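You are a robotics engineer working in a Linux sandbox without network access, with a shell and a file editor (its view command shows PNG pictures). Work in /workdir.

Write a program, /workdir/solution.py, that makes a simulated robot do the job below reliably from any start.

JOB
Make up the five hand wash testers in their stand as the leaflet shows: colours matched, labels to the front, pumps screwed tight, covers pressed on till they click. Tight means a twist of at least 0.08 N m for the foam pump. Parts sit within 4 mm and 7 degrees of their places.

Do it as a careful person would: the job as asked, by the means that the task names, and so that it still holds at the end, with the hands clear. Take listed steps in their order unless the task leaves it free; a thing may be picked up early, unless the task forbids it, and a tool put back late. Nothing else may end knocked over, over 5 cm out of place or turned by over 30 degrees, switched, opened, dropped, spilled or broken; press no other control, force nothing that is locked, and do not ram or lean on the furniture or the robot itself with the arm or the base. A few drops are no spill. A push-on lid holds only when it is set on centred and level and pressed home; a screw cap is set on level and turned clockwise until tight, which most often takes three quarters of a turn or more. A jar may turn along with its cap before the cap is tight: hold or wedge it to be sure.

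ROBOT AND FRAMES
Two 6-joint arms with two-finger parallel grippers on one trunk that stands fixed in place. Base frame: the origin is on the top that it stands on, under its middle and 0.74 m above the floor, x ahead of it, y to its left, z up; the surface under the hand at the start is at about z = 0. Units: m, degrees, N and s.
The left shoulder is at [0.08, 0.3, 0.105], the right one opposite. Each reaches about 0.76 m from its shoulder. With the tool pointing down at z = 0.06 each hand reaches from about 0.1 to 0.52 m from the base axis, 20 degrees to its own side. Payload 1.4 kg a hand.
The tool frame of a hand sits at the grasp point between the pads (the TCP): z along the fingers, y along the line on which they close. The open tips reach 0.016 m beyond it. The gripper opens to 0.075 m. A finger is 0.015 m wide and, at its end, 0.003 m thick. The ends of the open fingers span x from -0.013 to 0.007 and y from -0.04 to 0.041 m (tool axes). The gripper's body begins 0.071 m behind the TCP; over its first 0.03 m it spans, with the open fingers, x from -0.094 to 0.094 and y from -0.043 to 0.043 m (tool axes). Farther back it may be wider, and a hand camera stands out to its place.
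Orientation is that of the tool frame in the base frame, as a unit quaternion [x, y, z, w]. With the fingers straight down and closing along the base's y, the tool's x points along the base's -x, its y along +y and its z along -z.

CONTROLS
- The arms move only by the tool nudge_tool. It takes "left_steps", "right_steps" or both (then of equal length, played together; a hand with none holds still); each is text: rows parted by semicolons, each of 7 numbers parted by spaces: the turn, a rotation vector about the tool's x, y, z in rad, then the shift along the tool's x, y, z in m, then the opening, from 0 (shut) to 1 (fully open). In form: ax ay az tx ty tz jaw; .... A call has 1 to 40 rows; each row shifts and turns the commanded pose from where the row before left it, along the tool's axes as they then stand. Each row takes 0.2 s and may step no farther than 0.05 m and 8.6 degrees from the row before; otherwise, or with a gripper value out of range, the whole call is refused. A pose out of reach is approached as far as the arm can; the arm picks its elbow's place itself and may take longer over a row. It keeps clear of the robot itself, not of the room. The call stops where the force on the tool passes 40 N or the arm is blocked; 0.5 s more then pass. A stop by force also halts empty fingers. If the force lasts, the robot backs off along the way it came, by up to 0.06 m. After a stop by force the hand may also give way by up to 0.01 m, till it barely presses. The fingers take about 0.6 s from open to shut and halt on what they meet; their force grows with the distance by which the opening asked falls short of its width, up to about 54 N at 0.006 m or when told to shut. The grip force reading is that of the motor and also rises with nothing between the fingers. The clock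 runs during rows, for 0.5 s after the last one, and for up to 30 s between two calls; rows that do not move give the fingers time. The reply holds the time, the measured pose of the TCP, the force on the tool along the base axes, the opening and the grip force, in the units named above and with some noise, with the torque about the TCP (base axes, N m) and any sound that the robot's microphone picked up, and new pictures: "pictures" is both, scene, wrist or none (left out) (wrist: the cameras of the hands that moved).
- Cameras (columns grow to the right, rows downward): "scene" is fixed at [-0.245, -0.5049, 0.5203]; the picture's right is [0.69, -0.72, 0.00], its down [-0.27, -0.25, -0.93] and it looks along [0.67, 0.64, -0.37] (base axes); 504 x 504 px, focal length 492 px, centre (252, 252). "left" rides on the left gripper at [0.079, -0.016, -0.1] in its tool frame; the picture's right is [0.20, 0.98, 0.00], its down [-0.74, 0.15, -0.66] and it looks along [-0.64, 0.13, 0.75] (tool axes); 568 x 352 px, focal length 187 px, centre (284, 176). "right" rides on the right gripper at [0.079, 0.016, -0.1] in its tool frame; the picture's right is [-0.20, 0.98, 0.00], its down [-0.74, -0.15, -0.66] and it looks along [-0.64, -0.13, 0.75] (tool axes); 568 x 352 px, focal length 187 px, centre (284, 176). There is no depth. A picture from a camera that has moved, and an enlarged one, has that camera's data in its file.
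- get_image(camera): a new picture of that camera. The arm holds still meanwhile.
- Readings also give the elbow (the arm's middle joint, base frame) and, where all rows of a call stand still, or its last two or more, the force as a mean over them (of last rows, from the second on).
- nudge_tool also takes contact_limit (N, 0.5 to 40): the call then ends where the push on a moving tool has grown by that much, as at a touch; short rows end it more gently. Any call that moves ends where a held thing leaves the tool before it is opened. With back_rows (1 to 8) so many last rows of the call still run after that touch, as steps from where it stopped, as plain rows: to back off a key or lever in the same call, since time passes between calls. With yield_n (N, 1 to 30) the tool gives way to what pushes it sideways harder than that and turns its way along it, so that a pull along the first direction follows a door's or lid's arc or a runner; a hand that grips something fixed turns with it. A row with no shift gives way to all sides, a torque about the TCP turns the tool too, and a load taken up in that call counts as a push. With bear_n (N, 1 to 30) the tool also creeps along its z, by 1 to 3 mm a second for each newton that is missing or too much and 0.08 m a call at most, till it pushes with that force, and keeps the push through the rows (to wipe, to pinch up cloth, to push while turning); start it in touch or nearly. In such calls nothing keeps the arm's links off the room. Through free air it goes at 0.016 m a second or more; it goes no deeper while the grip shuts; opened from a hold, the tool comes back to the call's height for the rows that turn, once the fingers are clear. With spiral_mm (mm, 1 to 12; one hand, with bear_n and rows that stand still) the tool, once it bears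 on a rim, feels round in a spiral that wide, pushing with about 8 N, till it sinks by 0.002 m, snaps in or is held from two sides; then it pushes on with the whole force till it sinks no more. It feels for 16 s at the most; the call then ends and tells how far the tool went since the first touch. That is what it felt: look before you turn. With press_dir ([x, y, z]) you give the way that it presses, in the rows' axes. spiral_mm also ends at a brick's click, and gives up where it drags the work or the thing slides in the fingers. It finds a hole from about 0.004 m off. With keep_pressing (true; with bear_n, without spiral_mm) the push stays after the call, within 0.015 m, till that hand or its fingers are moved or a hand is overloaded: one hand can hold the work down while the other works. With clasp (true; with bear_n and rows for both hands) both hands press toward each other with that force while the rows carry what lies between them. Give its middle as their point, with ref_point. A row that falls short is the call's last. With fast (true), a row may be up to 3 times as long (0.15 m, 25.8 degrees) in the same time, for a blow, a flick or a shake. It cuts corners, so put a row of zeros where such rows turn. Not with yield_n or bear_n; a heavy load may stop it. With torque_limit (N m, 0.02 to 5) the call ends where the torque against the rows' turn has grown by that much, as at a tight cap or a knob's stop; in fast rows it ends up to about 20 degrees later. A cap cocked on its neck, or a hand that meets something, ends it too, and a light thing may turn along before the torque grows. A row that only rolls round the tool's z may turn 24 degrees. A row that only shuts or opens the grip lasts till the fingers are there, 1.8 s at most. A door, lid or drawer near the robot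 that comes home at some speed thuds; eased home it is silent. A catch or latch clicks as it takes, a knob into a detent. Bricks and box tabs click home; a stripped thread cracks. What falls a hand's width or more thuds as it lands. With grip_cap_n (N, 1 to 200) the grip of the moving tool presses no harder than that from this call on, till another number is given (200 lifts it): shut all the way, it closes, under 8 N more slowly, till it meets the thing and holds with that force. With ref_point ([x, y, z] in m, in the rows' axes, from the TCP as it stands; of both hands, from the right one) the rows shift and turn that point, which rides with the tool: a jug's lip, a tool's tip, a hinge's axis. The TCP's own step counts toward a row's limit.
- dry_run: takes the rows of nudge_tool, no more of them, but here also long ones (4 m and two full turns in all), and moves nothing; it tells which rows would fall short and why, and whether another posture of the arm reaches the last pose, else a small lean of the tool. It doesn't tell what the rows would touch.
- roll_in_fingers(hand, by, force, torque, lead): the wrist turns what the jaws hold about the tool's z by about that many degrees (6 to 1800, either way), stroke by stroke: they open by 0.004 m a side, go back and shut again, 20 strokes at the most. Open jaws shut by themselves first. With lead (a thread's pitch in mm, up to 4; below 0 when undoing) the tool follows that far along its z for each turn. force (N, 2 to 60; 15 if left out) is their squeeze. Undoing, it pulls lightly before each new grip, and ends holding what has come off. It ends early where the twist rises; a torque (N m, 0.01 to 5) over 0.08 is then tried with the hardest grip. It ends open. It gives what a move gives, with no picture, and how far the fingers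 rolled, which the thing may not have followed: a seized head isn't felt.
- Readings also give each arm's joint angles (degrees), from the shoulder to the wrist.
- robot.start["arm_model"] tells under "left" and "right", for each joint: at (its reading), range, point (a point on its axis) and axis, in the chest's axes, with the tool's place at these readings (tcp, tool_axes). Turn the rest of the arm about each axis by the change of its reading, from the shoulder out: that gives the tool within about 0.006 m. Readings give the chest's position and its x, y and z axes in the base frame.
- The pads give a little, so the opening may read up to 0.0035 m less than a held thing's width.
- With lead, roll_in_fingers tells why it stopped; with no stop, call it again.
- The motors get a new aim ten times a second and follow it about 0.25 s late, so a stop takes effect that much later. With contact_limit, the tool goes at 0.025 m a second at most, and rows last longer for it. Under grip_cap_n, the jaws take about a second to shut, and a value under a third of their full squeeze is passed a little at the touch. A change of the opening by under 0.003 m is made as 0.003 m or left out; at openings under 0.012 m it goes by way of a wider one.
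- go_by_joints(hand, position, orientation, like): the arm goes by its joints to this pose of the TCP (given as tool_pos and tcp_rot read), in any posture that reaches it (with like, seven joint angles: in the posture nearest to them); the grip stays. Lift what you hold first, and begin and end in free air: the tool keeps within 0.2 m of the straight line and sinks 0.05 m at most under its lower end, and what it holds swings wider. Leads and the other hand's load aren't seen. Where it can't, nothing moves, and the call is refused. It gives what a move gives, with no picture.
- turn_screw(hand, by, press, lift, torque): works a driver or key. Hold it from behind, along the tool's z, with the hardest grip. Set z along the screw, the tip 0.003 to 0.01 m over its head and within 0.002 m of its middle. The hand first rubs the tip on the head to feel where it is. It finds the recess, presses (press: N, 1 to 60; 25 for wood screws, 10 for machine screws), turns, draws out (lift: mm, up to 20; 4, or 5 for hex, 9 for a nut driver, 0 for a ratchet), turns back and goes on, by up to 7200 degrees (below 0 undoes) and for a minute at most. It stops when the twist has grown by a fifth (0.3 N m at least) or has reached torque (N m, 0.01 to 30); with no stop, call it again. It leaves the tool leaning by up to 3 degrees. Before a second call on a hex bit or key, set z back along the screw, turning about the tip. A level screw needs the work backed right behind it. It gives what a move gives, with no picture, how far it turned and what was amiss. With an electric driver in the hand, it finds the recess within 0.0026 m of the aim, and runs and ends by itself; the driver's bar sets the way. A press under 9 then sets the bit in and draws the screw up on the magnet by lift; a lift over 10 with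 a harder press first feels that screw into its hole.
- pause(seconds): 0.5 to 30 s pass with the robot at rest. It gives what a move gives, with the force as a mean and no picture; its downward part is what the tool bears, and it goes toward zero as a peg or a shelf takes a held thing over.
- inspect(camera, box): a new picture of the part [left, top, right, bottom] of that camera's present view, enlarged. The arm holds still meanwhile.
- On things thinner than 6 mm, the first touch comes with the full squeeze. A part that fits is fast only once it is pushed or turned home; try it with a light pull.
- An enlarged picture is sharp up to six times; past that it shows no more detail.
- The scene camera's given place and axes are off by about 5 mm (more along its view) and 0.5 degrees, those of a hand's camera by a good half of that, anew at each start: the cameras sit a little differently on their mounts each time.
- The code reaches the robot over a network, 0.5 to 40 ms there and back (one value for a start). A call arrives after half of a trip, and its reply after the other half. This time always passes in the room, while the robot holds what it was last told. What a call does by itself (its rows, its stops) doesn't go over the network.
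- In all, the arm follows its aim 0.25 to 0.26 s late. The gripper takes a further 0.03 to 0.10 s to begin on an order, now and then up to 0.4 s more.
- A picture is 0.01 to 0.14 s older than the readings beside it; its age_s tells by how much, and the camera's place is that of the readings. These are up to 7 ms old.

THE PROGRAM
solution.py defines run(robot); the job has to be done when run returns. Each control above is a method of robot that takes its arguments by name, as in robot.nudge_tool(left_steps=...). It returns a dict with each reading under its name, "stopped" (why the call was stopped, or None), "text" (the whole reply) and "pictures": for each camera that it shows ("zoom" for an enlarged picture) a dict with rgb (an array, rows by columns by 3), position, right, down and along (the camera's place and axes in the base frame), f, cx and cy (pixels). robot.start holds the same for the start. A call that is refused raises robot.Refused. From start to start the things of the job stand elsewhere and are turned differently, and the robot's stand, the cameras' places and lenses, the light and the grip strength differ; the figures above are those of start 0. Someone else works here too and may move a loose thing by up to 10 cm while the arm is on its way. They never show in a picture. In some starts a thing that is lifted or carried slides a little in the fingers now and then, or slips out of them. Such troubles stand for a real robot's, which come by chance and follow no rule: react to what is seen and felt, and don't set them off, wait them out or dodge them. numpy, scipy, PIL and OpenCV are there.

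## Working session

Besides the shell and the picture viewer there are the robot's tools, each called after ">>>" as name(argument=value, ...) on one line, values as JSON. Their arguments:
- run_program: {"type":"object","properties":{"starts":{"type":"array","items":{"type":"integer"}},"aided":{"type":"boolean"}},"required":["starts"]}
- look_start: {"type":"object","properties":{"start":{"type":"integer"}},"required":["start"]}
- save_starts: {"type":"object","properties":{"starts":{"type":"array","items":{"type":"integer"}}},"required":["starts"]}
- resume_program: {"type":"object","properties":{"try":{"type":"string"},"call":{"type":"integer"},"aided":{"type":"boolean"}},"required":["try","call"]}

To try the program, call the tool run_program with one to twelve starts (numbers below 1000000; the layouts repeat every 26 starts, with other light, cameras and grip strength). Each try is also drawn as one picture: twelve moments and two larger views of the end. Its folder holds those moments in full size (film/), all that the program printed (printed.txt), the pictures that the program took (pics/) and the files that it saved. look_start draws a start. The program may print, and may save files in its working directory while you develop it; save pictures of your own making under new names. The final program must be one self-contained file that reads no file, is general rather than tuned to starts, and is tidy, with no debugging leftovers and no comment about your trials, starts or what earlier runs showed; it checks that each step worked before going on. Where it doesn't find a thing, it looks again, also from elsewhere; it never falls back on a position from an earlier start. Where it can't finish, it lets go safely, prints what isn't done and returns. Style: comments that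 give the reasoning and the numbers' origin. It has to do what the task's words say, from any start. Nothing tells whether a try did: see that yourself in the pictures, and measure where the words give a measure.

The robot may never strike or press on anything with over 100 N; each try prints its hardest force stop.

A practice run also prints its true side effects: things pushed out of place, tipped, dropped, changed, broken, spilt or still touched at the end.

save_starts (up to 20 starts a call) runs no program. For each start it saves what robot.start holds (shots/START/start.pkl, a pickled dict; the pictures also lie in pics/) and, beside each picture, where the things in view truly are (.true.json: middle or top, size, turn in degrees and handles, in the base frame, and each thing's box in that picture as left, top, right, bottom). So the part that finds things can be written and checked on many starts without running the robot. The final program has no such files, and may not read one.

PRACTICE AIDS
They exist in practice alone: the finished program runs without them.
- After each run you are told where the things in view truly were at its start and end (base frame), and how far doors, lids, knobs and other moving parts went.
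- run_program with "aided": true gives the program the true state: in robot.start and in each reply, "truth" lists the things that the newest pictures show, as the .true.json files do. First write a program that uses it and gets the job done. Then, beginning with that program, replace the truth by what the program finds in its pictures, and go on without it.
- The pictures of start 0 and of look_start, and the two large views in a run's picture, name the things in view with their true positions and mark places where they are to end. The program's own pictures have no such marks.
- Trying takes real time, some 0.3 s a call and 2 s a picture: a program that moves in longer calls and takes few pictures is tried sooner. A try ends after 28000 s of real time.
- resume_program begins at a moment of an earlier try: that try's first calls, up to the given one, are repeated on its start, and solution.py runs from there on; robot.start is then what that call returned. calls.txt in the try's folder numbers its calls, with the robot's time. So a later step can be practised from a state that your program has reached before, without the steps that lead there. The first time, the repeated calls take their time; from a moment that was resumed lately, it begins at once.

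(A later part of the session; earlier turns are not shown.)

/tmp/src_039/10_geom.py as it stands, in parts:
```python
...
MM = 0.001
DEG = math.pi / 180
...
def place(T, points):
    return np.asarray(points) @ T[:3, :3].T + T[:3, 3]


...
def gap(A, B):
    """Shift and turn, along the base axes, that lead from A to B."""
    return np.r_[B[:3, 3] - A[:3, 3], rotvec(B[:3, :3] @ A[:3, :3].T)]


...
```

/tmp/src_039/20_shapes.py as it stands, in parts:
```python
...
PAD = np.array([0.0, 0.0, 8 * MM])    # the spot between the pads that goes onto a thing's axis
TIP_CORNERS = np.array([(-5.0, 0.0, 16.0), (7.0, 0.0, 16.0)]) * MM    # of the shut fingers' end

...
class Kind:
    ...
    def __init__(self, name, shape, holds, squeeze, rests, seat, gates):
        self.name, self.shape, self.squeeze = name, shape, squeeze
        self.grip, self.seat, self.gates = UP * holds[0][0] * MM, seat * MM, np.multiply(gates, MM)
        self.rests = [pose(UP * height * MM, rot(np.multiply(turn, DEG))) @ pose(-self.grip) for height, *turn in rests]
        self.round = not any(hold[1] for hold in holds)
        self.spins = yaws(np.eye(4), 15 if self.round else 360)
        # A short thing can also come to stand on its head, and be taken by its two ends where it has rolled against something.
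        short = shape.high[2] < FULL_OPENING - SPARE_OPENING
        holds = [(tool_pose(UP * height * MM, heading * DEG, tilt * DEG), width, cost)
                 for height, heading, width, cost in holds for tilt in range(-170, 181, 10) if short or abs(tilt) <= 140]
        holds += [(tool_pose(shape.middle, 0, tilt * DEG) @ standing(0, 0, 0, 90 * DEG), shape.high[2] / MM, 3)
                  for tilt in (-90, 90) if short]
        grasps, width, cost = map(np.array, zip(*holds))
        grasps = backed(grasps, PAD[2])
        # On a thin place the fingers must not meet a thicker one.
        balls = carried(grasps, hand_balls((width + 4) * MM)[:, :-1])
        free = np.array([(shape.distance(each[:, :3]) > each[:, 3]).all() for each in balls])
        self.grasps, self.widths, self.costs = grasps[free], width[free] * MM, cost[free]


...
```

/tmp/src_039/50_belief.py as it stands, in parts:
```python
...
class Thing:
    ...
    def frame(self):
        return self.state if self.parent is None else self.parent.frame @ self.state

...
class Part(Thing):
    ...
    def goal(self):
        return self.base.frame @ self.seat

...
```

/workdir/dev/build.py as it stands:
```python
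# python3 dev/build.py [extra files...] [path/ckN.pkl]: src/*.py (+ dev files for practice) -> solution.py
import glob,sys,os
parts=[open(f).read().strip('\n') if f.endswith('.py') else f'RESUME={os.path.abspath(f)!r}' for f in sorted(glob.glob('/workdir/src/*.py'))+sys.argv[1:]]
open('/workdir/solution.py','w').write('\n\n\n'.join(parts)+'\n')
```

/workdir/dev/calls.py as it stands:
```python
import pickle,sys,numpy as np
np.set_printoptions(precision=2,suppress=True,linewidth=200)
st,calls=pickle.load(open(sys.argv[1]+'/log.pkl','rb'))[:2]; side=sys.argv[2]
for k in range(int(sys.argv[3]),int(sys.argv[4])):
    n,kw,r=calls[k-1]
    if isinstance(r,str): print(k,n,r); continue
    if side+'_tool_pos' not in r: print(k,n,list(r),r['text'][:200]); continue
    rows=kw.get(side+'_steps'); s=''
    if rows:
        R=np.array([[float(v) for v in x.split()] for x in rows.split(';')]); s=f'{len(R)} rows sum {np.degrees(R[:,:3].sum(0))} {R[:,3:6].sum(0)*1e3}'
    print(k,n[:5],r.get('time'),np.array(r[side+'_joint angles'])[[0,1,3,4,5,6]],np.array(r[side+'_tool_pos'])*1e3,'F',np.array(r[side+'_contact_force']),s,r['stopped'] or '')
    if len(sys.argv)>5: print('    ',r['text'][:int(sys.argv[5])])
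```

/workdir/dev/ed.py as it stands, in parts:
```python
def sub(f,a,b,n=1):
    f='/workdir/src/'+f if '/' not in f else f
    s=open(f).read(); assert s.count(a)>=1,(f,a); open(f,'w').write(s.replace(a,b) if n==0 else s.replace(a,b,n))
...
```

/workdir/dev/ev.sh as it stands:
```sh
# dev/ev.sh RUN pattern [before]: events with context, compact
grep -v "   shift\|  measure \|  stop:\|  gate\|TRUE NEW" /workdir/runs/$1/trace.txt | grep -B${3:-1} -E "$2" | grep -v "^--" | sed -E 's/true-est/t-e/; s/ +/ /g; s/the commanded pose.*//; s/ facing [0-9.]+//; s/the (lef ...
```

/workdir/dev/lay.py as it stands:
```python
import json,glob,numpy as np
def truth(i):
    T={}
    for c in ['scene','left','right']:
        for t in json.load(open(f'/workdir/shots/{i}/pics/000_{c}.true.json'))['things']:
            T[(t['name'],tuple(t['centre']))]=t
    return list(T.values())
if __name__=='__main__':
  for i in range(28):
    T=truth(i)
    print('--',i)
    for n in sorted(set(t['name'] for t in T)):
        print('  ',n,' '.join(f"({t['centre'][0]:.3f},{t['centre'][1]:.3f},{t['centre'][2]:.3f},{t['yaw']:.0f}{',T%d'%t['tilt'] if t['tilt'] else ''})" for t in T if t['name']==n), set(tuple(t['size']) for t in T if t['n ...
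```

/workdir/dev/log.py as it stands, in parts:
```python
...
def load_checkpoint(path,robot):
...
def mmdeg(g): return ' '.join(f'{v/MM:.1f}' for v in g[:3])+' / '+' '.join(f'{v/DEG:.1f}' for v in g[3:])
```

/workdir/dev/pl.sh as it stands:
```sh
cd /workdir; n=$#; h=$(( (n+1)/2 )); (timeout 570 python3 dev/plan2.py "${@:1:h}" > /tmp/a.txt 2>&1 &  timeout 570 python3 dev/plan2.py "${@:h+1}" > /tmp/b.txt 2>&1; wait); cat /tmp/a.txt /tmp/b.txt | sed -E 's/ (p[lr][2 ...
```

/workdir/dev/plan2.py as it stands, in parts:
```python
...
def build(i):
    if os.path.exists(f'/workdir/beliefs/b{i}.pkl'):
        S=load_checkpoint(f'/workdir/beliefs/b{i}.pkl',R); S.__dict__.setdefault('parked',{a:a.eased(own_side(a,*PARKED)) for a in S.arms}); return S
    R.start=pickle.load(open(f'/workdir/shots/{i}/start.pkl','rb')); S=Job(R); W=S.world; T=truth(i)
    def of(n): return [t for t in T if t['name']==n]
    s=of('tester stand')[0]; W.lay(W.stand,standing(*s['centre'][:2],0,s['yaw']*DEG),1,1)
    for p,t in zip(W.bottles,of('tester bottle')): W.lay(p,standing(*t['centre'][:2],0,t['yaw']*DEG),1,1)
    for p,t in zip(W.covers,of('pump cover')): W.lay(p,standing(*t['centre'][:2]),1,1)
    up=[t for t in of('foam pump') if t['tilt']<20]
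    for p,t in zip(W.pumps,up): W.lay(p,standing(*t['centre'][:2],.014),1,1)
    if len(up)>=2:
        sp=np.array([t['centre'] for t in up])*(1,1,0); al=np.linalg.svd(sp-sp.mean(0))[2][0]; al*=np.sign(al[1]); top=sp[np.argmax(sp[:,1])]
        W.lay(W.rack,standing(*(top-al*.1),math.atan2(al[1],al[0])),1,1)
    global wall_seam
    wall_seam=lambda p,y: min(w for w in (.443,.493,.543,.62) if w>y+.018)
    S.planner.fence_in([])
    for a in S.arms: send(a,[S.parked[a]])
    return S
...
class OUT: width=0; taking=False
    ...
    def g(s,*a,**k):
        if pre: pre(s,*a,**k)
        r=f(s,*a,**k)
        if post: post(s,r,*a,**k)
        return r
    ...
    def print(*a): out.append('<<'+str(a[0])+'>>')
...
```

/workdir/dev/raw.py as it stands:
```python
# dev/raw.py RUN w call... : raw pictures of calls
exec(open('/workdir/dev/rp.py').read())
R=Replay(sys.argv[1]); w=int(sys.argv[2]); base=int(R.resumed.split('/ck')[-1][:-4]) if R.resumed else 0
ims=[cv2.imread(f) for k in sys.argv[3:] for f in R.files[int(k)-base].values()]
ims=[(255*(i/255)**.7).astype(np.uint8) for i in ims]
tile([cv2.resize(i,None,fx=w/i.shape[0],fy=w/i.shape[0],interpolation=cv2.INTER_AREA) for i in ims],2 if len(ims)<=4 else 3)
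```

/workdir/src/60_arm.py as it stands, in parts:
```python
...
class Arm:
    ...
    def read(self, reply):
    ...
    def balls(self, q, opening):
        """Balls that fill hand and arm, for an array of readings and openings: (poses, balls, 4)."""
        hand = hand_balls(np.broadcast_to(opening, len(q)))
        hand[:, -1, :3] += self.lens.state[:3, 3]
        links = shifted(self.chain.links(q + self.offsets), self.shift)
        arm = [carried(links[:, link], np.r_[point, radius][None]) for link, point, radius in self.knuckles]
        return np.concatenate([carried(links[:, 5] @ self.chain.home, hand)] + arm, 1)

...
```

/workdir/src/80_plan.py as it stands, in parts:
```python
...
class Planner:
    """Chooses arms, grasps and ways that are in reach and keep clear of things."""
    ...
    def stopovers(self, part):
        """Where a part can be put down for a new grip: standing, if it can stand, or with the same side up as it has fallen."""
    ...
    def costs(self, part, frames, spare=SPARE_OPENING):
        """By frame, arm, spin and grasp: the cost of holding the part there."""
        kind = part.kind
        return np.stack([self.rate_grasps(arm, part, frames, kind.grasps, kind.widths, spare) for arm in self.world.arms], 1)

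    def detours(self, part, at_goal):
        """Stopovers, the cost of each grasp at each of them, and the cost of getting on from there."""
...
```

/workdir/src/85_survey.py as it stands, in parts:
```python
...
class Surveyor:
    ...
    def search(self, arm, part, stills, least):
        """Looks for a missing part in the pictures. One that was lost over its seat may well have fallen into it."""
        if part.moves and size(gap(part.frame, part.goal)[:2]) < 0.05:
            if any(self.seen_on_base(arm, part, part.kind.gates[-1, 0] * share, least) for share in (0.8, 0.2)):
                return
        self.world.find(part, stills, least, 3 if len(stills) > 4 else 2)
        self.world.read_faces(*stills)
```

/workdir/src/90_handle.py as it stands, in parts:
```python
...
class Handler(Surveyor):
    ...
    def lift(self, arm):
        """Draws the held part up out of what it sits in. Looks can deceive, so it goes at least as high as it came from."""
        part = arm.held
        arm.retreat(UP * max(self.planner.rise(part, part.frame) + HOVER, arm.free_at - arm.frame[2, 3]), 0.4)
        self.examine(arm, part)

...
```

```bash
cd /workdir && grep -h SURVEY runs/036_start85/trace.txt runs/032_start44/trace.txt; grep -h -E "TAKE.*\[[0-9.]+, (39|4[0-9])[0-9]\.|!!" runs/036_start85/trace.txt runs/032_start44/trace.txt | cut -c1-150; python3 - <<'E'
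import sys; sys.path.insert(0,'dev')
from lay import truth
for i in (7,18): print(i,[(t['name'][-6:],t['centre'][:2]) for t in truth(i) if t['centre'][1]>.36 and t['name'] in('tester bottle','pump cover')])
E
python3 dev/t47.py runs/03[2-9]* 2>/dev/null | cut -c1-170 | head -30
```

```text
   42s c31 SURVEY [] wall 496.4 cpu 37
   42s c31 SURVEY [] wall 546.6 cpu 50
  236s c217 TAKE yellow bottle left cost 9.9 w 22 tilt 40 lean 0 facing 15.1 [538.9, 435.1, -0.7] true-est [-1.0, -0.1, 1.5] z0.044 yaw147.0 tilt0
  951s c692 !! take something is in the left hand's way
  986s c719 !! follow the right arm was held up
 1167s c835 TAKE green cover left cost 0.2 w 31 tilt 10 lean 0 facing 0.0 [303.2, 406.2, 0.2] true-est [-0.3, -1.2, -0.3] z0.017 yaw110.0 tilt0
  114s c81 TAKE orange bottle left cost 0.2 w 46 tilt 0 lean 0 facing 7.0 [160.5, 422.0, 0.4] true-est [2.3, -2.0, 0.3] z0.044 yaw65.0 tilt0
  210s c199 TAKE pink bottle left cost 1.0 w 32 tilt 10 lean 0 facing 26.2 [342.2, 450.0, -0.1] true-est [1.7, -2.0, 0.8] z0.044 yaw31.0 tilt0
  244s c242 TAKE yellow bottle left cost 9.2 w 22 tilt 20 lean 0 facing 19.1 [488.3, 463.3, -0.8] true-est [0.6, -1.2, 1.6] z0.044 yaw127.0 tilt0
 1225s c909 TAKE orange cover left cost 0.5 w 31 tilt 20 lean 0 facing 0.0 [248.4, 471.5, 0.1] true-est [2.6, -0.5, -0.2] z0.017 yaw-1.0 tilt0
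 1342s c1038 TAKE green cover left cost 0.5 w 31 tilt 20 lean 0 facing 0.0 [246.7, 397.2, 0.1] true-est [2.2, -0.2, -0.2] z0.017 yaw93.0 tilt0
 1476s c1193 !! follow the left arm was held up
 1562s c1290 !! follow the left arm was held up
7 [('bottle', [0.192, 0.369]), ('bottle', [0.45, 0.374]), (' cover', [0.303, 0.405])]
18 [('bottle', [0.344, 0.448]), ('bottle', [0.489, 0.462]), ('bottle', [0.163, 0.42])]
```

```bash
cd /workdir && python3 - <<'E'
import glob,re,collections
W=collections.defaultdict(list)
for r in glob.glob('runs/03[2-9]_start*'):
    try: m=re.search(r'SURVEY .* wall ([0-9.]+)',open(r+'/trace.txt').read())
    except: continue
    if m: W[int(r.split('start')[1])%26].append(round(float(m[1])))
print(sorted(W.items()))
open('dev/walls.py','w').write('WALLS='+repr({k:v[-1]/1000-.005 for k,v in W.items()}))
E
sed -i 's/    wall_seam=lambda p,y: min(w for w in (.443,.493,.543,.62) if w>y+.018)/    from walls import WALLS\n    wall_seam=lambda p,y: WALLS.get(i,min(w for w in (.443,.493,.543,.62) if w>y+.04))/' dev/plan2.py; bash dev/pl.sh 7 18
```

```text
[(0, [625, 547]), (1, [444, 446]), (2, [448]), (3, [449, 446]), (4, [447]), (5, [550]), (6, [446]), (7, [496]), (8, [446]), (9, [449]), (10, [450, 451]), (11, [496]), (12, [448, 445]), (13, [448, 448]), (14, [447]), (15, [551]), (16, [447]), (17, [447]), (18, [547]), (19, [450]), (20, [448]), (21, [447]), (22, [448]), (23, [451]), (24, [447]), (25, [496])]
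7 17s pr2.4 pl2.5 pl3.7[w33+15 z70 t30 hard3] pr5.9[w33+15 z70 t40 hard3] home t40 <<Not done: orange bottle, orange cover, orange pump>>
18 35s bl8.9[w22+15 z84 t20 hard15 soft[30 30 1 30 30]] ->[380.0, 358.0] pl2.1 pr2.2 pl2.3 pl5.3[w33+15 z70 t30 hard3] pl5.3[w33+15 z70 t10 hard3] <<Not done: blue cover, orange cover>>
```

```bash
cd /workdir && cat dev/t46.py; python3 dev/build.py dev/log.py dev/full.py && wc -l solution.py
```

```text
# offline: bottle drops near the origin; top views of those without a plan
import sys; A=sys.argv[1:]; sys.argv=sys.argv[:1]
exec(open('/workdir/dev/plan2.py').read())
if "EXTRA" in os.environ: exec(open(os.environ["EXTRA"]).read())
COL=dict(pink=(180,105,255),yellow=(0,220,220),green=(0,160,0),blue=(255,80,0),orange=(0,130,255))
def topview(S,part,txt):
    im=np.full((330,300,3),235,np.uint8); px=lambda P:np.c_[(.58-P[:,1])*420,(.68-P[:,0])*450].astype(np.int32)
    for t in S.world.surroundings+S.planner.fixed+S.world.known():
        for so in t.shape.solids:
            c=place(t.frame,so.coarse); c=c[c[:,2]<.2] if t in S.world.surroundings and (c[:,2]<.2).sum()>2 else c; h=cv2.convexHull(px(c)); col=COL.get(t.colour,(60,100,150) if t.name else (170,170,170))
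            cv2.fillConvexPoly(im,h,col); t is part and cv2.polylines(im,[h],True,(0,0,0))
    cv2.putText(im,txt,(2,325),0,.4,(0,0,0)); return im
kind=A[0]; rng=np.random.default_rng(int(A[1])); print_=print; ims=[]; ok=0
for n in range(int(A[2])):
    i=rng.choice([1,2,4,5,6,8,9,11,13,14,15,19,20,24]); out=[]; S=build(i); W=S.world; P=S.planner
    order={'b':0,'p':1,'c':2}[kind]; groups=[W.bottles,W.pumps,W.covers]
    for g in groups[:order]:
        for p in g: W.stack(p,np.eye(4)); p.fast=True
    g=list(groups[order]); rng.shuffle(g); part=g[0]
    for p in g[1:1+rng.integers(5)]: W.stack(p,np.eye(4)); p.fast=True
    a,b=part.frame[:3,3],part.goal[:3,3]
    while True:
        c=(a+(b-a)*rng.uniform()**2+rng.normal(size=3)*.04)*(1,1,0); rest=part.kind.rests[1+(kind=='b' and rng.uniform()<.2)]
        T=standing(*c,rng.uniform(0,7))@shifted(rest,-place(rest,part.shape.middle)*(1,1,0))
        if kind=='b' and rng.uniform()<.5: T=T@TURN_ABOUT
        pts=np.vstack([part.shape.outposts,(part.shape.outposts+np.r_[part.shape.middle,0])/2,[np.r_[part.shape.middle,.012]]])
        if clearances(carried(T[None],pts),P.obstacles(part)+W.surroundings)[0,1:].min()>0: break
    W.lay(part,T,1,1); t=time.time()
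    if len(A)>3 and str(n) not in A[3:]: continue
    im=topview(S,part,f'{n} L{i} '+('edge' if abs(T[2,0])>.5 else 'flat'))
    def print(*a): out.append('<<'+str(a[0])[:22]+'>>')
    for k in range(3):
        try: S.work_through([part]); break
        except Trouble as e: print(e); S.shun_attempt(); part.found=True; [S.recover(x) for x in S.arms]
    print=print_
    if S.done(part): ok+=1
    else: ims.append(im)
    if not S.done(part) or len(A)>3: print(n,'L',i,S.done(part),'%.0fs'%(time.time()-t),*[o.split('[')[0] if o[0] in 'bpc' else '>' if o[0]=='-' else o for o in out][:8],flush=True)
print('ok',ok,'of',n+1)
if ims: tile(ims[:15],5,f'/workdir/dev/m{A[1]}.png')
2447 solution.py
```

```bash
cd /workdir && cp -r src /tmp/src_040
(nohup python3 dev/t46.py b 1 50 > /tmp/t46b.txt 2>&1; nohup python3 dev/t46.py p 2 50 > /tmp/t46p.txt 2>&1; nohup python3 dev/t46.py c 3 40 > /tmp/t46c.txt 2>&1) > /dev/null 2>&1 &
echo started
```

```text
started
```

>>> run_program(starts=[149,139], aided=true)

```text
start 149: the program ran to its end; ended at 1508 s after 1175 calls; force stops 0; side effects: none; picture: runs/040_start149/film.png
truly, at the start (base frame, m): tester stand middle [0.29, 0.117, 0.017], turned -90.0 degrees; tester bottle middle [0.197, 0.078, 0.044], turned -124.0 degrees; tester bottle middle [0.245, 0.353, 0.044], turned -80.0 degrees; tester bottle middle [0.466, 0.112, 0.044], turned 135.0 degrees; tester bottle middle [0.335, 0.42, 0.044], turned 180.0 degrees; tester bottle middle [0.566, 0.344, 0.044], turned 48.0 degrees; foam pump middle [0.468, -0.073, 0.065], turned -90.0 degrees; pump cover middle [0.411, 0.214, 0.017], turned 88.0 degrees; foam pump middle [0.445, -0.277, 0.02], turned -87.0 degrees; pump cover middle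 [0.385, 0.155, 0.017], turned 96.0 degrees; foam pump middle [0.468, -0.023, 0.065], turned 10.0 degrees; pump cover middle [0.415, 0.279, 0.017], turned -178.0 degrees; foam pump middle [0.468, -0.123, 0.065], turned 60.0 degrees; pump cover middle [0.42, 0.049, 0.017], turned 75.0 degrees; foam pump middle [0.469, -0.173, 0.065], turned 110.0 degrees; pump cover middle [0.393, 0.38, 0.017], turned 26.0 degrees
truly, at the end (base frame, m): tester stand middle [0.29, 0.117, 0.017], turned -90.0 degrees; tester bottle middle [0.292, 0.269, 0.052], turned -91.0 degrees; tester bottle middle [0.29, 0.193, 0.052], turned -89.0 degrees; tester bottle middle [0.29, 0.116, 0.052], turned -91.0 degrees; tester bottle middle [0.29, 0.041, 0.052], turned -90.0 degrees; tester bottle middle [0.289, -0.035, 0.052], turned -90.0 degrees; foam pump middle [0.292, 0.269, 0.075], turned 30.0 degrees; pump cover middle [0.292, 0.269, 0.116], turned 131.0 degrees; foam pump middle [0.29, 0.193, 0.075], turned -134.0 degrees; pump cover middle [0.29, 0.193, 0.116], turned 140.0 degrees; foam pump middle [0.29, 0.116, 0.075], turned -25.0 degrees; pump cover middle [0.29, 0.116, 0.116], turned 91.0 degrees; foam pump middle [0.29, 0.041, 0.075], turned 90.0 degrees; pump cover middle [0.29, 0.041, 0.116], turned 87.0 degrees; foam pump middle [0.289, -0.035, 0.075], turned 129.0 degrees; pump cover middle [0.289, -0.035, 0.116], turned -28.0 degrees
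All five testers are made up.
cpu 240 wall 1785

start 139: the program ran to its end; ended at 1671 s after 1258 calls; force stops 0; side effects: none; picture: runs/040_start139/film.png
truly, at the start (base frame, m): tester stand middle [0.153, 0.031, 0.017], turned -95.0 degrees; tester bottle middle [0.362, 0.189, 0.044], turned -78.0 degrees; tester bottle middle [0.368, 0.378, 0.044], turned 106.0 degrees; tester bottle middle [0.259, -0.016, 0.044], turned 34.0 degrees; tester bottle middle [0.524, 0.372, 0.044], turned -10.0 degrees; tester bottle middle [0.171, 0.326, 0.044], turned -73.0 degrees; foam pump middle [0.357, -0.062, 0.065], turned -91.0 degrees; pump cover middle [0.257, 0.233, 0.017], turned 110.0 degrees; foam pump middle [0.363, -0.254, 0.022], turned 138.0 degrees; pump cover middle [0.264, 0.153, 0.017], turned 111.0 degrees; foam pump middle [0.358, -0.012, 0.065], turned 9.0 degrees; pump cover middle [0.354, 0.275, 0.017], turned 91.0 degrees; foam pump middle [0.356, -0.112, 0.065], turned 59.0 degrees; pump cover middle [0.252, 0.092, 0.017], turned 76.0 degrees; foam pump middle [0.355, -0.162, 0.065], turned 109.0 degrees; pump cover middle [0.3, 0.37, 0.017], turned 82.0 degrees
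truly, at the end (base frame, m): tester stand middle [0.153, 0.031, 0.017], turned -95.0 degrees; tester bottle middle [0.166, 0.183, 0.052], turned -95.0 degrees; tester bottle middle [0.16, 0.107, 0.052], turned -93.0 degrees; tester bottle middle [0.154, 0.031, 0.052], turned -95.0 degrees; tester bottle middle [0.148, -0.044, 0.052], turned -95.0 degrees; tester bottle middle [0.142, -0.12, 0.052], turned -93.0 degrees; foam pump middle [0.166, 0.183, 0.075], turned -84.0 degrees; pump cover middle [0.166, 0.183, 0.116], turned 132.0 degrees; foam pump middle [0.16, 0.107, 0.075], turned 170.0 degrees; pump cover middle [0.16, 0.107, 0.116], turned 93.0 degrees; foam pump middle [0.154, 0.031, 0.075], turned -1.0 degrees; pump cover middle [0.154, 0.031, 0.116], turned 16.0 degrees; foam pump middle [0.148, -0.044, 0.075], turned 72.0 degrees; pump cover middle [0.148, -0.044, 0.116], turned 65.0 degrees; foam pump middle [0.142, -0.12, 0.075], turned 113.0 degrees; pump cover middle [0.142, -0.12, 0.116], turned -43.0 degrees
the rack has been moved
the left arm stopped: stopped in row 15 (left hand): the arm was blocked; the commanded pose is now the measured one
All five testers are made up.
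cpu 313 wall 2029
```

```bash
cd /workdir; cat /tmp/t46?.txt | cut -c1-150; W=150 bash dev/ev.sh 040_start139 '!!|TAKE.*pump.*lean (9|10)' 1; W=150 bash dev/ev.sh 040_start149 '!!|TAKE.*pump.*lean (9|10)' 0; python3 dev/t47.py runs/040_start139 | cut -c1-200
```

```text
3 L 4 False 21s bl18.6 > bl8.4 > bl0.1 <<the left arm has no cl>> bl0.4 <<the left arm has no cl>>
13 L 4 False 11s <<no hand can bring the >> <<no hand can bring the >> <<no hand can bring the >>
20 L 19 False 12s <<no hand can bring the >> <<no hand can bring the >> <<no hand can bring the >>
40 L 9 False 9s <<no hand can bring the >> <<no hand can bring the >> <<no hand can bring the >>
45 L 1 False 10s <<no hand can bring the >> <<no hand can bring the >> <<no hand can bring the >>
ok 45 of 50
4 L 2 False 5s <<no hand can bring the >> <<no hand can bring the >> <<no hand can bring the >>
ok 39 of 40
5 L 15 False 5s <<no hand can bring the >> <<no hand can bring the >> <<no hand can bring the >>
7 L 14 False 3s <<no hand can bring the >> <<no hand can bring the >> <<no hand can bring the >>
10 L 15 False 6s <<no hand can bring the >> <<no hand can bring the >> <<no hand can bring the >>
13 L 5 False 7s <<no hand can bring the >> <<no hand can bring the >> <<no hand can bring the >>
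27 L 4 False 7s <<no hand can bring the >> <<no hand can bring the >> <<no hand can bring the >>
31 L 4 False 6s <<no hand can bring the >> <<no hand can bring the >> <<no hand can bring the >>
40 L 9 False 7s <<no hand can bring the >> <<no hand can bring the >> <<no hand can bring the >>
42 L 14 False 4s <<no hand can bring the >> <<no hand can bring the >> <<no hand can bring the >>
ok 42 of 50
 426s c356 slid 1.9 0.5 2.2 / 1.1 -2.0 -1.6 share 0.55 t-e [-2.3, -1.1, -1.1] z0.052 yaw-93.0 tilt2
 431s c360 TAKE yellow pump right cost 23.1 w 33 tilt 24 lean 99 [399.5, -219.9, 27.7] t-e [0.2, 0.1, 2.1] z0.022 yaw138.0 tilt106
 474s c392 MOVED yellow pump True 0.7 4.4 -17.0 / 6.6 18.8 4.2 [117. 40.] t-e [-2.3, 0.4, 1.0] z0.017 yaw120.0 tilt90
 474s c392 TAKE yellow pump left cost 4.9 w 33 tilt 30 lean 90 [420.4, 164.9, 15.7] t-e [-2.3, 0.4, 1.0] z0.017 yaw120.0 tilt90
 487s c400 RELOCATE rack 0.05 True
 487s c400 !! follow_up the rack has been moved
 487s c400 TAKE yellow pump left cost 7.1 w 33 tilt 40 lean 90 [420.3, 165.2, 15.7] t-e [-2.3, 0.2, 1.1] z0.017 yaw120.0 tilt90
 512s c422 to ('stopover', [413.4, 415.9, 36.0], 106) tilt 43
 530s c439 TAKE yellow pump left cost 5.6 w 33 tilt 46 lean 106 [412.8, 416.6, 35.3] t-e [-1.9, -1.0, 0.7] z0.022 yaw148.0 tilt106
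 584s c490 SCREW yellow pump
 594s c495 !! send  row 15 (left hand): the arm was blocked; 
 340s c303 TAKE yellow pump right cost 14.6 w 4 tilt 18 lean 99 [494.4, -274.9, 28.6] t-e [0.7, 0.1, -0.4] z0.02 yaw-87.0 tilt100
 391s c345 TAKE yellow pump right cost 6.1 w 33 tilt 41 lean 101 [138.2, -147.4, 31.4] t-e [-0.6, -0.2, -0.3] z0.021 yaw49.0 tilt101Traceback (most recent call last):
  File "/workdir/dev/t47.py", line 4, in <module>
    start,calls,_=pickle.load(open(f'/workdir/runs/{d}/log.pkl','rb')); last=start
                              ~~~~^^^^^^^^^^^^^^^^^^^^^^^^^^^^^^^^^^^
FileNotFoundError: [Errno 2] No such file or directory: '/workdir/runs/runs/040_start139/log.pkl'
```

```bash
cd /workdir && python3 dev/t47.py 040_start139 | cut -c1-250; cat dev/t47.py | head -20; python3 dev/calls.py runs/040_start139 left 488 497 | cut -c1-170; python3 - <<'E'
import cv2,numpy as np
a=cv2.imread('/workdir/dev/m1.png'); b=cv2.imread('/workdir/dev/m2.png'); cv2.imwrite('/workdir/dev/m.png',cv2.resize(np.vstack([a,b]),None,fx=.85,fy=.85,interpolation=cv2.INTER_AREA))
E
```

```text
139 495 row 15/40     q0 [136  -9 139  83 139 -41] q [105 -29 131  83 123 -74] p [151 155 157] elb [ 88 405 335] lag [29  0 14] 10 F [ 0  0 -1] dt 4.1
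# blocked calls of runs: joint path, where it stopped
exec(open('/workdir/dev/rp.py').read())
for d in sys.argv[1:]:
    start,calls,_=pickle.load(open(f'/workdir/runs/{d}/log.pkl','rb')); last=start
    for k,(n,kw,r) in enumerate(calls):
        if isinstance(r,str) or 'left_joint angles' not in r: continue
        if r.get('stopped') and 'blocked' in r['stopped']:
            s='left' if 'left_steps' in kw else 'right'; rows=np.array([x.split() for x in kw[s+'_steps'].split(';')],float); m=int(r['stopped'].split('row ')[1].split()[0])
            T=pose(last[s+'_tool_pos'],from_quaternion(last[s+'_tcp_rot'])); P=[T]
            for x in rows: P.append(twisted(P[-1],np.r_[x[3:6],x[:3]]))
            g=gap(pose(r[s+'_tool_pos'],from_quaternion(r[s+'_tcp_rot'])),P[m])
            f=lambda v,k=1:np.round(np.array(v)*k).astype(int)
            print(d[-3:],k+1,f'row {m}/{len(rows)}','out' if 'outside' in r['stopped'] else '   ','q0',f(last[s+'_joint angles'])[REAL_JOINTS],'q',f(r[s+'_joint angles'])[REAL_JOINTS],'p',f(r[s+'_tool_pos'],1000),'elb',f(r[s+'_elbow'],1000),'lag',f(g[:3],1000),round(size(g[3:])/DEG),'F',f(r[s+'_contact_force']),'dt %.1f'%(r['time']-last['time']))
        last=r
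488 inspect ['stopped', 'text', '4.46 times; it has an f, cx and cy of its own', 'truth', 'pictures'] 4.46 times; it has an f, cx and cy of its own
489 inspect ['stopped', 'text', '5.50 times; it has an f, cx and cy of its own', 'truth', 'pictures'] 5.50 times; it has an f, cx and cy of its own
490 inspect ['stopped', 'text', '6.00 times; it has an f, cx and cy of its own', 'truth', 'pictures'] 6.00 times; it has an f, cx and cy of its own
491 dry_run ['stopped', 'text', 'every row is in reach', 'truth', 'pictures'] every row is in reach
492 nudge 590.0 [136.3  -8.7 139.1  83.  138.6 -41.3] [ 95.7 134.7 135.8] F [-1.   0.  -0.2]  
493 get_image ['stopped', 'text', 'taken', 'truth', 'pictures'] taken
494 dry_run ['stopped', 'text', 'every row is in reach', 'truth', 'pictures'] every row is in reach
495 nudge 594.1 [105.  -29.3 130.6  82.9 122.9 -73.8] [151.1 154.6 156.8] F [ 0.5  0.4 -0.6] 40 rows sum [  79.28    9.63 -166.25] [ 393.22 -190.54   85.7 ] stopped in ro
496 go_by 595.1 [105.  -29.3 130.6  83.  122.8 -73.8] [151.3 154.9 156.8] F [ 0.7  0.8 -0.2]  
```

View /workdir/dev/m.png

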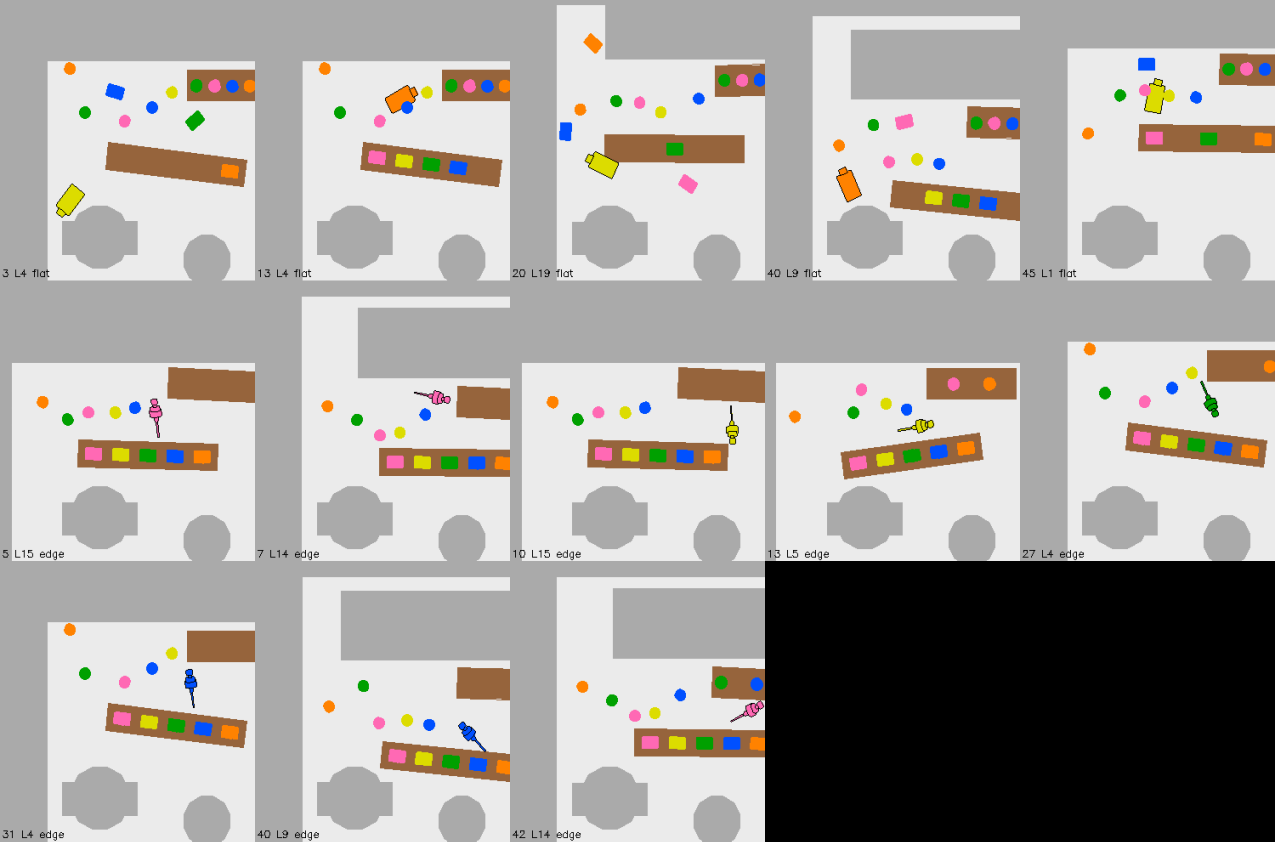

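```bash
cd /workdir && cat > /tmp/x1.py <<'E'
_carry=Planner.carry
def carry(s,part):
    c=_carry(s,part)
    if np.isinf(c.cost) and not getattr(part,'said',0):
        part.said=1; k=part.kind
        tk=s.costs(part,part.frame[None],.0075)[0]; g=s.costs(part,part.goal[None])[0].min(1); on=s.detours(part,g)[2]
        d=lambda i:f"z{place(k.grasps[i],PAD)[2]/MM:.0f}/{math.degrees(math.atan2(k.grasps[i][0,2],-k.grasps[i][2,2])):.0f}"
        print_(' take',[d(i) for i in np.flatnonzero(np.isfinite(tk.min((0,1))))][:30]); print_(' goal',[d(i) for i in np.flatnonzero(np.isfinite(g.min(0)))]); print_(' onward',np.isfinite(on).sum())
    return c
Planner.carry=carry
E
EXTRA=/tmp/x1.py python3 dev/t46.py p 2 43 5 7 10 13 27 31 40 42 2>&1 | sed "s/'//g; s/,//g" | cut -c1-220
cat > /tmp/x2.py <<'E'
exec(open('/workdir/dev/rp.py').read()); exec(open('/workdir/dev/log.py').read())
S=load_checkpoint('/workdir/runs/040_start139/ck490.pkl',None); a=S.arms[0]
q=np.radians([105.,-29.3,130.6,82.9,122.9,-73.8]); B=a.balls(q[None],.04)[0]; print(np.round(B[-10:]*1000), S.planner.fixed[-1].shape.low, a.offsets/DEG)
E
python3 /tmp/x2.py
```

```text
 take [z70/90 z70/100 z70/110 z70/120 z96/90 z96/100 z96/110 z96/120 z15/70 z15/80 z15/90 z15/100 z15/110 z15/120 z15/130 z28/90 z28/100 z28/110 z28/120 z28/130]
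 goal [z70/10 z70/20 z70/30 z70/40 z96/20 z96/30 z96/40 z96/60 z96/70]
 onward 9
5 L 15 False 7s <<no hand can bring the >> <<no hand can bring the >> <<no hand can bring the >>
 take [z70/-140 z70/-130 z70/-120 z70/-110 z70/-100 z70/-90 z70/-80 z70/-70 z70/110 z70/120 z70/130 z70/140 z15/-140 z15/-130 z15/-120 z15/-110 z15/-100 z15/-90 z15/-80 z15/90 z15/100 z15/110 z15/120 z15/130 z15/140 z28/
 goal [z70/-50 z70/-40 z70/10 z70/20 z70/30 z70/40 z70/50 z70/60 z70/70 z96/-60 z96/-50 z96/20 z96/40 z96/50 z96/60 z96/70]
 onward 19
7 L 14 False 4s <<no hand can bring the >> <<no hand can bring the >> <<no hand can bring the >>
 take [z70/-110 z70/-100 z70/-90 z70/-80 z70/-70 z70/-60 z70/90 z70/100 z15/-100 z15/-90 z15/-80 z15/-70 z15/-60 z15/-50 z15/70 z15/80 z15/90 z15/100 z28/-110 z28/-100 z28/-90 z28/-80 z28/-70 z28/-60 z28/90 z28/100]
 goal [z70/10 z70/20 z70/30 z70/40 z70/50 z96/-60 z96/20 z96/30 z96/50 z96/60 z96/70]
 onward 12
10 L 15 False 7s <<no hand can bring the >> <<no hand can bring the >> <<no hand can bring the >>
 take [z70/-90 z70/-80 z70/-70 z70/-60 z70/80 z70/90 z70/100 z70/110 z70/120 z70/130 z70/140 z96/-90 z96/90 z96/100 z96/110 z96/120 z15/-130 z15/-120 z15/-80 z15/-70 z15/-60 z15/-50 z15/70 z15/80 z15/90 z15/100 z15/110 z
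 goal [z70/10 z70/20 z70/30 z70/40 z70/50 z96/20 z96/30 z96/50 z96/60 z96/70]
 onward 11
13 L 5 False 8s <<no hand can bring the >> <<no hand can bring the >> <<no hand can bring the >>
 take [z70/-110 z70/-100 z70/-90 z70/110 z15/-120 z15/-110 z15/-100 z15/-90 z15/-80 z15/-70 z15/80 z15/90 z28/-120 z28/-110 z28/-100 z28/-90 z28/-80 z28/90 z28/100]
 goal [z70/-50 z70/-40 z70/-30 z70/-20 z70/-10 z70/10 z70/20 z70/30 z70/40 z70/50 z96/-70 z96/-60 z96/-50 z96/-40 z96/-30 z96/-20 z96/20 z96/30 z96/40 z96/50 z96/60 z96/70]
 onward 38
27 L 4 False 9s <<no hand can bring the >> <<no hand can bring the >> <<no hand can bring the >>
 take [z70/110 z70/120 z96/120 z15/90 z15/100 z15/110 z15/120 z15/130 z15/140 z28/90 z28/100 z28/110 z28/120 z28/130 z28/140]
 goal [z70/-50 z70/-40 z70/-30 z70/-20 z70/-10 z70/0 z70/10 z70/20 z70/30 z70/40 z70/50 z70/60 z96/-70 z96/-60 z96/-50 z96/-40 z96/-30 z96/-20 z96/-10 z96/20 z96/30 z96/40 z96/50 z96/60 z96/70]
 onward 40
31 L 4 False 9s <<no hand can bring the >> <<no hand can bring the >> <<no hand can bring the >>
 take [z70/-100 z70/-90 z70/-80 z70/-70 z70/-60 z70/70 z70/80 z70/90 z70/100 z70/110 z70/120 z96/-90 z96/90 z96/100 z96/110 z96/120 z15/100 z28/-90 z28/-80 z28/-70 z28/-60 z28/-50 z28/90 z28/100 z28/110]
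 goal [z70/-50 z70/-40 z70/-30 z70/-20 z70/-10 z70/10 z70/20 z70/30 z70/40 z70/50 z96/-70 z96/-60 z96/-50 z96/-40 z96/-30 z96/-20 z96/10 z96/20 z96/30 z96/40 z96/50 z96/60 z96/70]
 onward 43
40 L 9 False 7s <<no hand can bring the >> <<no hand can bring the >> <<no hand can bring the >>
 take [z70/-100 z70/-90 z15/-110 z15/-100 z15/-90 z15/-80 z15/-70 z15/90 z15/100 z15/110 z15/120 z28/-110 z28/-100 z28/-90 z28/-80 z28/-70 z28/100 z28/110 z28/120]
 goal [z70/-50 z70/-40 z70/10 z70/20 z70/30 z70/40 z70/50 z70/60 z70/70 z96/-60 z96/-50 z96/20 z96/40 z96/50 z96/60 z96/70]
 onward 19
42 L 14 False 4s <<no hand can bring the >> <<no hand can bring the >> <<no hand can bring the >>
ok 0 of 43
[[ 86. 359. 256.  45.]
 [ 98. 400. 332.  45.]
 [ 21. 128. 263.  45.]
 [ 10.  90. 259.  35.]
 [ 99. 402. 392.  40.]
 [ 81. 341. 380.  40.]
 [ 64. 280. 367.  40.]
 [ 47. 219. 354.  40.]
 [ 30. 157. 341.  40.]
 [146. 387. 332.  40.]] [-0.3   0.45  0.  ] [ 0.76  0.26  0.18  1.93  2.19 -4.63]
```

```bash
cd /workdir && cat > /tmp/x1.py <<'E'
_carry=Planner.carry
def carry(s,part):
    c=_carry(s,part)
    if np.isinf(c.cost) and not getattr(part,'said',0):
        part.said=1; k=part.kind
        d=lambda i:f"z{place(k.grasps[i],PAD)[2]/MM:.0f}/{math.degrees(math.atan2(k.grasps[i][0,2],-k.grasps[i][2,2])):.0f}"
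        g=s.costs(part,part.goal[None])[0].min(1); fr=s.stopovers(part); th=s.costs(part,fr).min(2)
        print_(len(fr),np.unique(np.round(place(fr,k.grip)[:,:2]*100),axis=0).tolist() if 0 else '', np.round(fr[0],3)[2])
        for a in (0,1): print_(' goal',a,[d(i) for i in np.flatnonzero(np.isfinite(g[a]))]); print_(' there',a,[d(i) for i in np.flatnonzero(np.isfinite(th[:,a].min(0))) if d(i)[1] in '79'])
    return c
Planner.carry=carry
E
EXTRA=/tmp/x1.py python3 dev/t46.py p 2 43 31 2>&1 | sed "s/'//g; s/,//g" | cut -c1-320
```

```text
79  [-0.96  0.   -0.28  0.04]
 goal 0 [z70/-20 z70/-10 z70/10 z70/20 z70/30 z70/40 z70/50 z96/-30 z96/-20 z96/20 z96/30 z96/40 z96/50 z96/60 z96/70]
 there 0 [z70/-140 z70/-130 z70/-120 z70/-110 z70/-100 z70/-90 z70/-80 z70/-70 z70/-60 z70/70 z70/80 z70/90 z70/100 z70/110 z70/120 z70/130 z70/140 z96/-90 z96/90 z96/100 z96/110 z96/120]
 goal 1 [z70/-50 z70/-40 z70/-30 z70/-20 z70/-10 z70/0 z70/10 z70/20 z70/30 z70/40 z70/50 z70/60 z96/-70 z96/-60 z96/-50 z96/-40 z96/-30 z96/-20 z96/-10 z96/20 z96/30 z96/40 z96/50 z96/60 z96/70]
 there 1 [z70/-140 z70/-130 z70/-120 z70/-110 z70/-100 z70/-90 z70/-80 z70/-70 z70/-60 z70/70 z70/80 z70/90 z70/100 z70/110 z70/120 z70/130 z70/140 z96/-90 z96/90 z96/100 z96/110 z96/120]
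31 L 4 False 10s <<no hand can bring the >> <<no hand can bring the >> <<no hand can bring the >>
ok 0 of 43
```

```bash
cd /workdir && python3 - <<'E'
exec(open('dev/ed.py').read())
sub('20_shapes.py','''                 for height, heading, width, cost in holds for tilt in range(-170, 181, 10) if short or abs(tilt) <= 140]''','''                 for height, heading, width, cost in holds for tilt in TILTS if short or abs(tilt) <= 140]''')
sub('20_shapes.py','''TIP_CORNERS =''','''# The hand's tilts on a part, in degrees. They are finer where a part that was taken lying can just be stood up.
TILTS = [*range(-170, 181, 10), -65, -55, -45, 45, 55, 65]
TIP_CORNERS =''')
E
(python3 dev/t46.py p 2 43 5 7 10 13 27 31 40 42 2>&1 | cut -c1-150 > /tmp/a.txt & python3 dev/t46.py b 1 46 3 13 20 40 45 | cut -c1-150; wait; cat /tmp/a.txt)
```

```text
3 L 4 False 26s bl18.6 > bl8.4 > bl0.1 <<the left arm has no cl>> bl0.4 <<the left arm has no cl>>
13 L 4 False 13s <<no hand can bring the >> <<no hand can bring the >> <<no hand can bring the >>
20 L 19 False 12s <<no hand can bring the >> <<no hand can bring the >> <<no hand can bring the >>
40 L 9 False 12s <<no hand can bring the >> <<no hand can bring the >> <<no hand can bring the >>
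45 L 1 False 12s <<no hand can bring the >> <<no hand can bring the >> <<no hand can bring the >>
ok 0 of 46
5 L 15 False 6s <<no hand can bring the >> <<no hand can bring the >> <<no hand can bring the >>
7 L 14 False 4s <<no hand can bring the >> <<no hand can bring the >> <<no hand can bring the >>
10 L 15 False 6s <<no hand can bring the >> <<no hand can bring the >> <<no hand can bring the >>
13 L 5 False 7s <<no hand can bring the >> <<no hand can bring the >> <<no hand can bring the >>
27 L 4 True 12s pl12.8 > pr7.8 home t55 s9
31 L 4 False 7s <<no hand can bring the >> <<no hand can bring the >> <<no hand can bring the >>
40 L 9 True 11s pl12.8 > pr7.9 home t55 s9
42 L 14 False 4s <<no hand can bring the >> <<no hand can bring the >> <<no hand can bring the >>
ok 2 of 43
```

```bash
cd /workdir && EXTRA=/tmp/x1.py python3 dev/t46.py p 2 43 7 10 2>&1 | sed "s/'//g; s/,//g; s/z70\///g" | cut -c1-220
```

```text
45  [-0.96  0.   -0.28  0.04]
 goal 0 [10 20 30 40 50 45 z96/20]
 there 0 [-140 -130 -120 -110 -100 -90 -80 -70 -60 70 80 90 100 110 120 130 140 -65 -55 65 z96/-90 z96/90 z96/100 z96/110 z96/120]
 goal 1 [-50 -40 30 40 50 60 70 -45 45 55 65 z96/-60 z96/-50 z96/40 z96/50 z96/60 z96/70 z96/-65 z96/-55 z96/-45 z96/45 z96/55 z96/65]
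 there 1 [-140 -130 -120 -110 -100 -90 -80 -70 -60 80 90 100 110 120 130 140 -65 -55 z96/-90 z96/90 z96/100 z96/110 z96/120]
7 L 14 False 5s <<no hand can bring the >> <<no hand can bring the >> <<no hand can bring the >>
59  [-0.96  0.   -0.28  0.04]
 goal 0 [10 20 30 40 45 z96/20 z96/30]
 there 0 [-140 -130 -120 -110 -100 -90 -80 -70 -60 70 80 90 100 110 120 130 140 -65 -55 65 z96/-90 z96/90 z96/100 z96/110 z96/120]
 goal 1 [40 50 45 55 z96/-60 z96/50 z96/60 z96/70 z96/45 z96/55 z96/65]
 there 1 [-140 -130 -120 -110 -100 -90 -80 -70 -60 70 80 90 100 110 120 130 140 -65 -55 65 z96/-90 z96/90 z96/100 z96/110 z96/120]
10 L 15 False 8s <<no hand can bring the >> <<no hand can bring the >> <<no hand can bring the >>
ok 0 of 43
```

```bash
cd /workdir && cat > /tmp/x3.py <<'E'
exec(open('/workdir/dev/rp.py').read()); exec(open('/workdir/dev/log.py').read())
import re
for r in sorted(glob.glob('/workdir/runs/0[34]?_start*')):
    if int(r.split('/')[-1][:3])<32 or not os.path.exists(r+'/trace.txt'): continue
    L=open(r+'/trace.txt').read().splitlines(); cks=sorted(int(f.split('/ck')[-1][:-4]) for f in glob.glob(r+'/ck*.pkl'))
    n=sum('RELOCATE stand' in l or 'RELOCATE rack' in l for l in L); o=[]
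    for l in L:
        m=re.search(r' c(\d+) .*the (rack|stand) has been moved',l)
        if m:
            c=int(m[1]); a=max(k for k in cks if k<c); b=min([k for k in cks if k>=c]+[9999])
            if b<9999:
                F=[getattr(load_checkpoint(f'{r}/ck{k}.pkl',None).world,m[2]).frame for k in (a,b,cks[-1])]; o.append((m[2],c,mmdeg(gap(F[0],F[1])),'end',mmdeg(gap(F[0],F[2]))))
    if o: print(r[-12:],n,o)
E
python3 /tmp/x3.py | cut -c1-330
```

```text
/036_start89 1 [('rack', 790, '1.2 2.8 0.5 / 0.7 -0.1 2.9', 'end', '-1.9 2.3 0.8 / 0.8 -0.2 1.5')]Traceback (most recent call last):
  File "/tmp/x3.py", line 10, in <module>
    c=int(m[1]); a=max(k for k in cks if k<c); b=min([k for k in cks if k>=c]+[9999])
                   ~~~^^^^^^^^^^^^^^^^^^^^^^^
ValueError: max() iterable argument is empty
```

```bash
cd /workdir && sed -i 's/a=max(k for k in cks if k<c)/a=max([k for k in cks if k<c] or cks[:1])/' /tmp/x3.py; python3 /tmp/x3.py | cut -c1-330; grep -c "RELOCATE \(rack\|stand\)" runs/0{36,39,40}*/trace.txt | tr '\n' ' ' | sed 's/runs\///g; s/\/trace.txt//g'
```

```text
/036_start89 1 [('rack', 790, '1.2 2.8 0.5 / 0.7 -0.1 2.9', 'end', '-1.9 2.3 0.8 / 0.8 -0.2 1.5')]
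036_start79:1 036_start80:0 036_start81:0 036_start82:0 036_start85:0 036_start86:0 036_start88:0 036_start89:1 036_start91:0 036_start93:1 039_start121:0 039_start123:14 039_start124:1 039_start125:0 039_start126:1 039_start127:1 039_start128:0 039_start129:0 040_start139:1 040_start149:1 Traceback (most recent call last):
  File "/tmp/x3.py", line 10, in <module>
    c=int(m[1]); a=max([k for k in cks if k<c] or cks[:1]); b=min([k for k in cks if k>=c]+[9999])
                   ~~~^^^^^^^^^^^^^^^^^^^^^^^^^^^^^^^^^^^^
ValueError: max() iterable argument is empty
```

```bash
cd /workdir && sed -i 's/^        if m:/        if m and cks:/' /tmp/x3.py; python3 /tmp/x3.py | cut -c1-300; for s in 036_start79 036_start93 039_start126 039_start127 040_start149; do grep -B1 -A1 "RELOCATE \(rack\|stand\)" runs/$s/trace.txt | cut -c1-110; done
```

```text
/036_start89 1 [('rack', 790, '1.2 2.8 0.5 / 0.7 -0.1 2.9', 'end', '-1.9 2.3 0.8 / 0.8 -0.2 1.5')]
039_start123 14 [('stand', 134, '6.8 4.3 0.1 / -0.0 0.0 -0.3', 'end', '-17.3 -163.6 0.7 / -0.4 0.2 -44.9'), ('stand', 453, '-25.2 -152.6 -0.0 / -0.0 0.0 -40.9', 'end', '-18.0 -162.4 0.8 / -0.5 0.1 -44.5'), ('stand', 1875, '8.6 1.2 0.7 / -0.0 0.2 -2.7', 'end', '6.0 -5.3 0.3 / -0.1 0.0 -3.0')]
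039_start124 1 [('rack', 1289, '-8.3 0.7 0.1 / -0.0 0.1 -5.9', 'end', '-9.4 0.8 0.3 / -0.1 0.2 -6.2')]
040_start139 1 [('rack', 400, '-3.5 6.8 0.3 / 0.2 -0.1 -1.4', 'end', '-2.4 5.8 1.3 / -0.0 0.1 -0.5')]
 1420s c1083    shift left [378.3, 167.8, 269.5]
 1423s c1087   RELOCATE stand 0.13 False
 1434s c1095    ['heard: snap']
  275s c248    shift left [381.4, 171.0, 270.0]
  280s c254   RELOCATE rack 0.13 True
  297s c270     slid -0.2 -0.5 -0.1 / -0.2 -0.4 5.4 share 0.67 true-est [0.2, 1.6, 0.5] z0.032 yaw-162.0 tilt9
 1176s c937 TAKE orange cover left cost 3.2 w 31 tilt 30 lean 90 facing 2.0 [401.2, 142.3, 15.7] true-est [3.1
 1185s c948   RELOCATE stand 0.13 False
 1193s c955   held 30.1 share 0.82 1.5 0.1 1.6 / 0.2 -0.1 -0.3 true-est [1.7, -0.5, 1.1] z0.032 yaw-3.0 tilt90
  156s c115    shift right [280.8, -168.3, 269.4]
  161s c121   RELOCATE rack 0.13 False
  171s c132   held 45.6 share 0.69 -1.2 0.2 0.4 / -0.2 -0.2 -0.7 true-est [-0.8, -3.0, 0.8] z0.059 yaw-83.0 ti
 1371s c1028    shift right [382.7, -301.5, 273.0]
 1376s c1038   RELOCATE rack 0.14 True
 1384s c1046   held 30.2 share 0.78 -0.6 0.2 1.4 / 0.2 0.8 3.0 true-est [-0.5, -2.4, 2.3] z0.032 yaw76.0 tilt1
```

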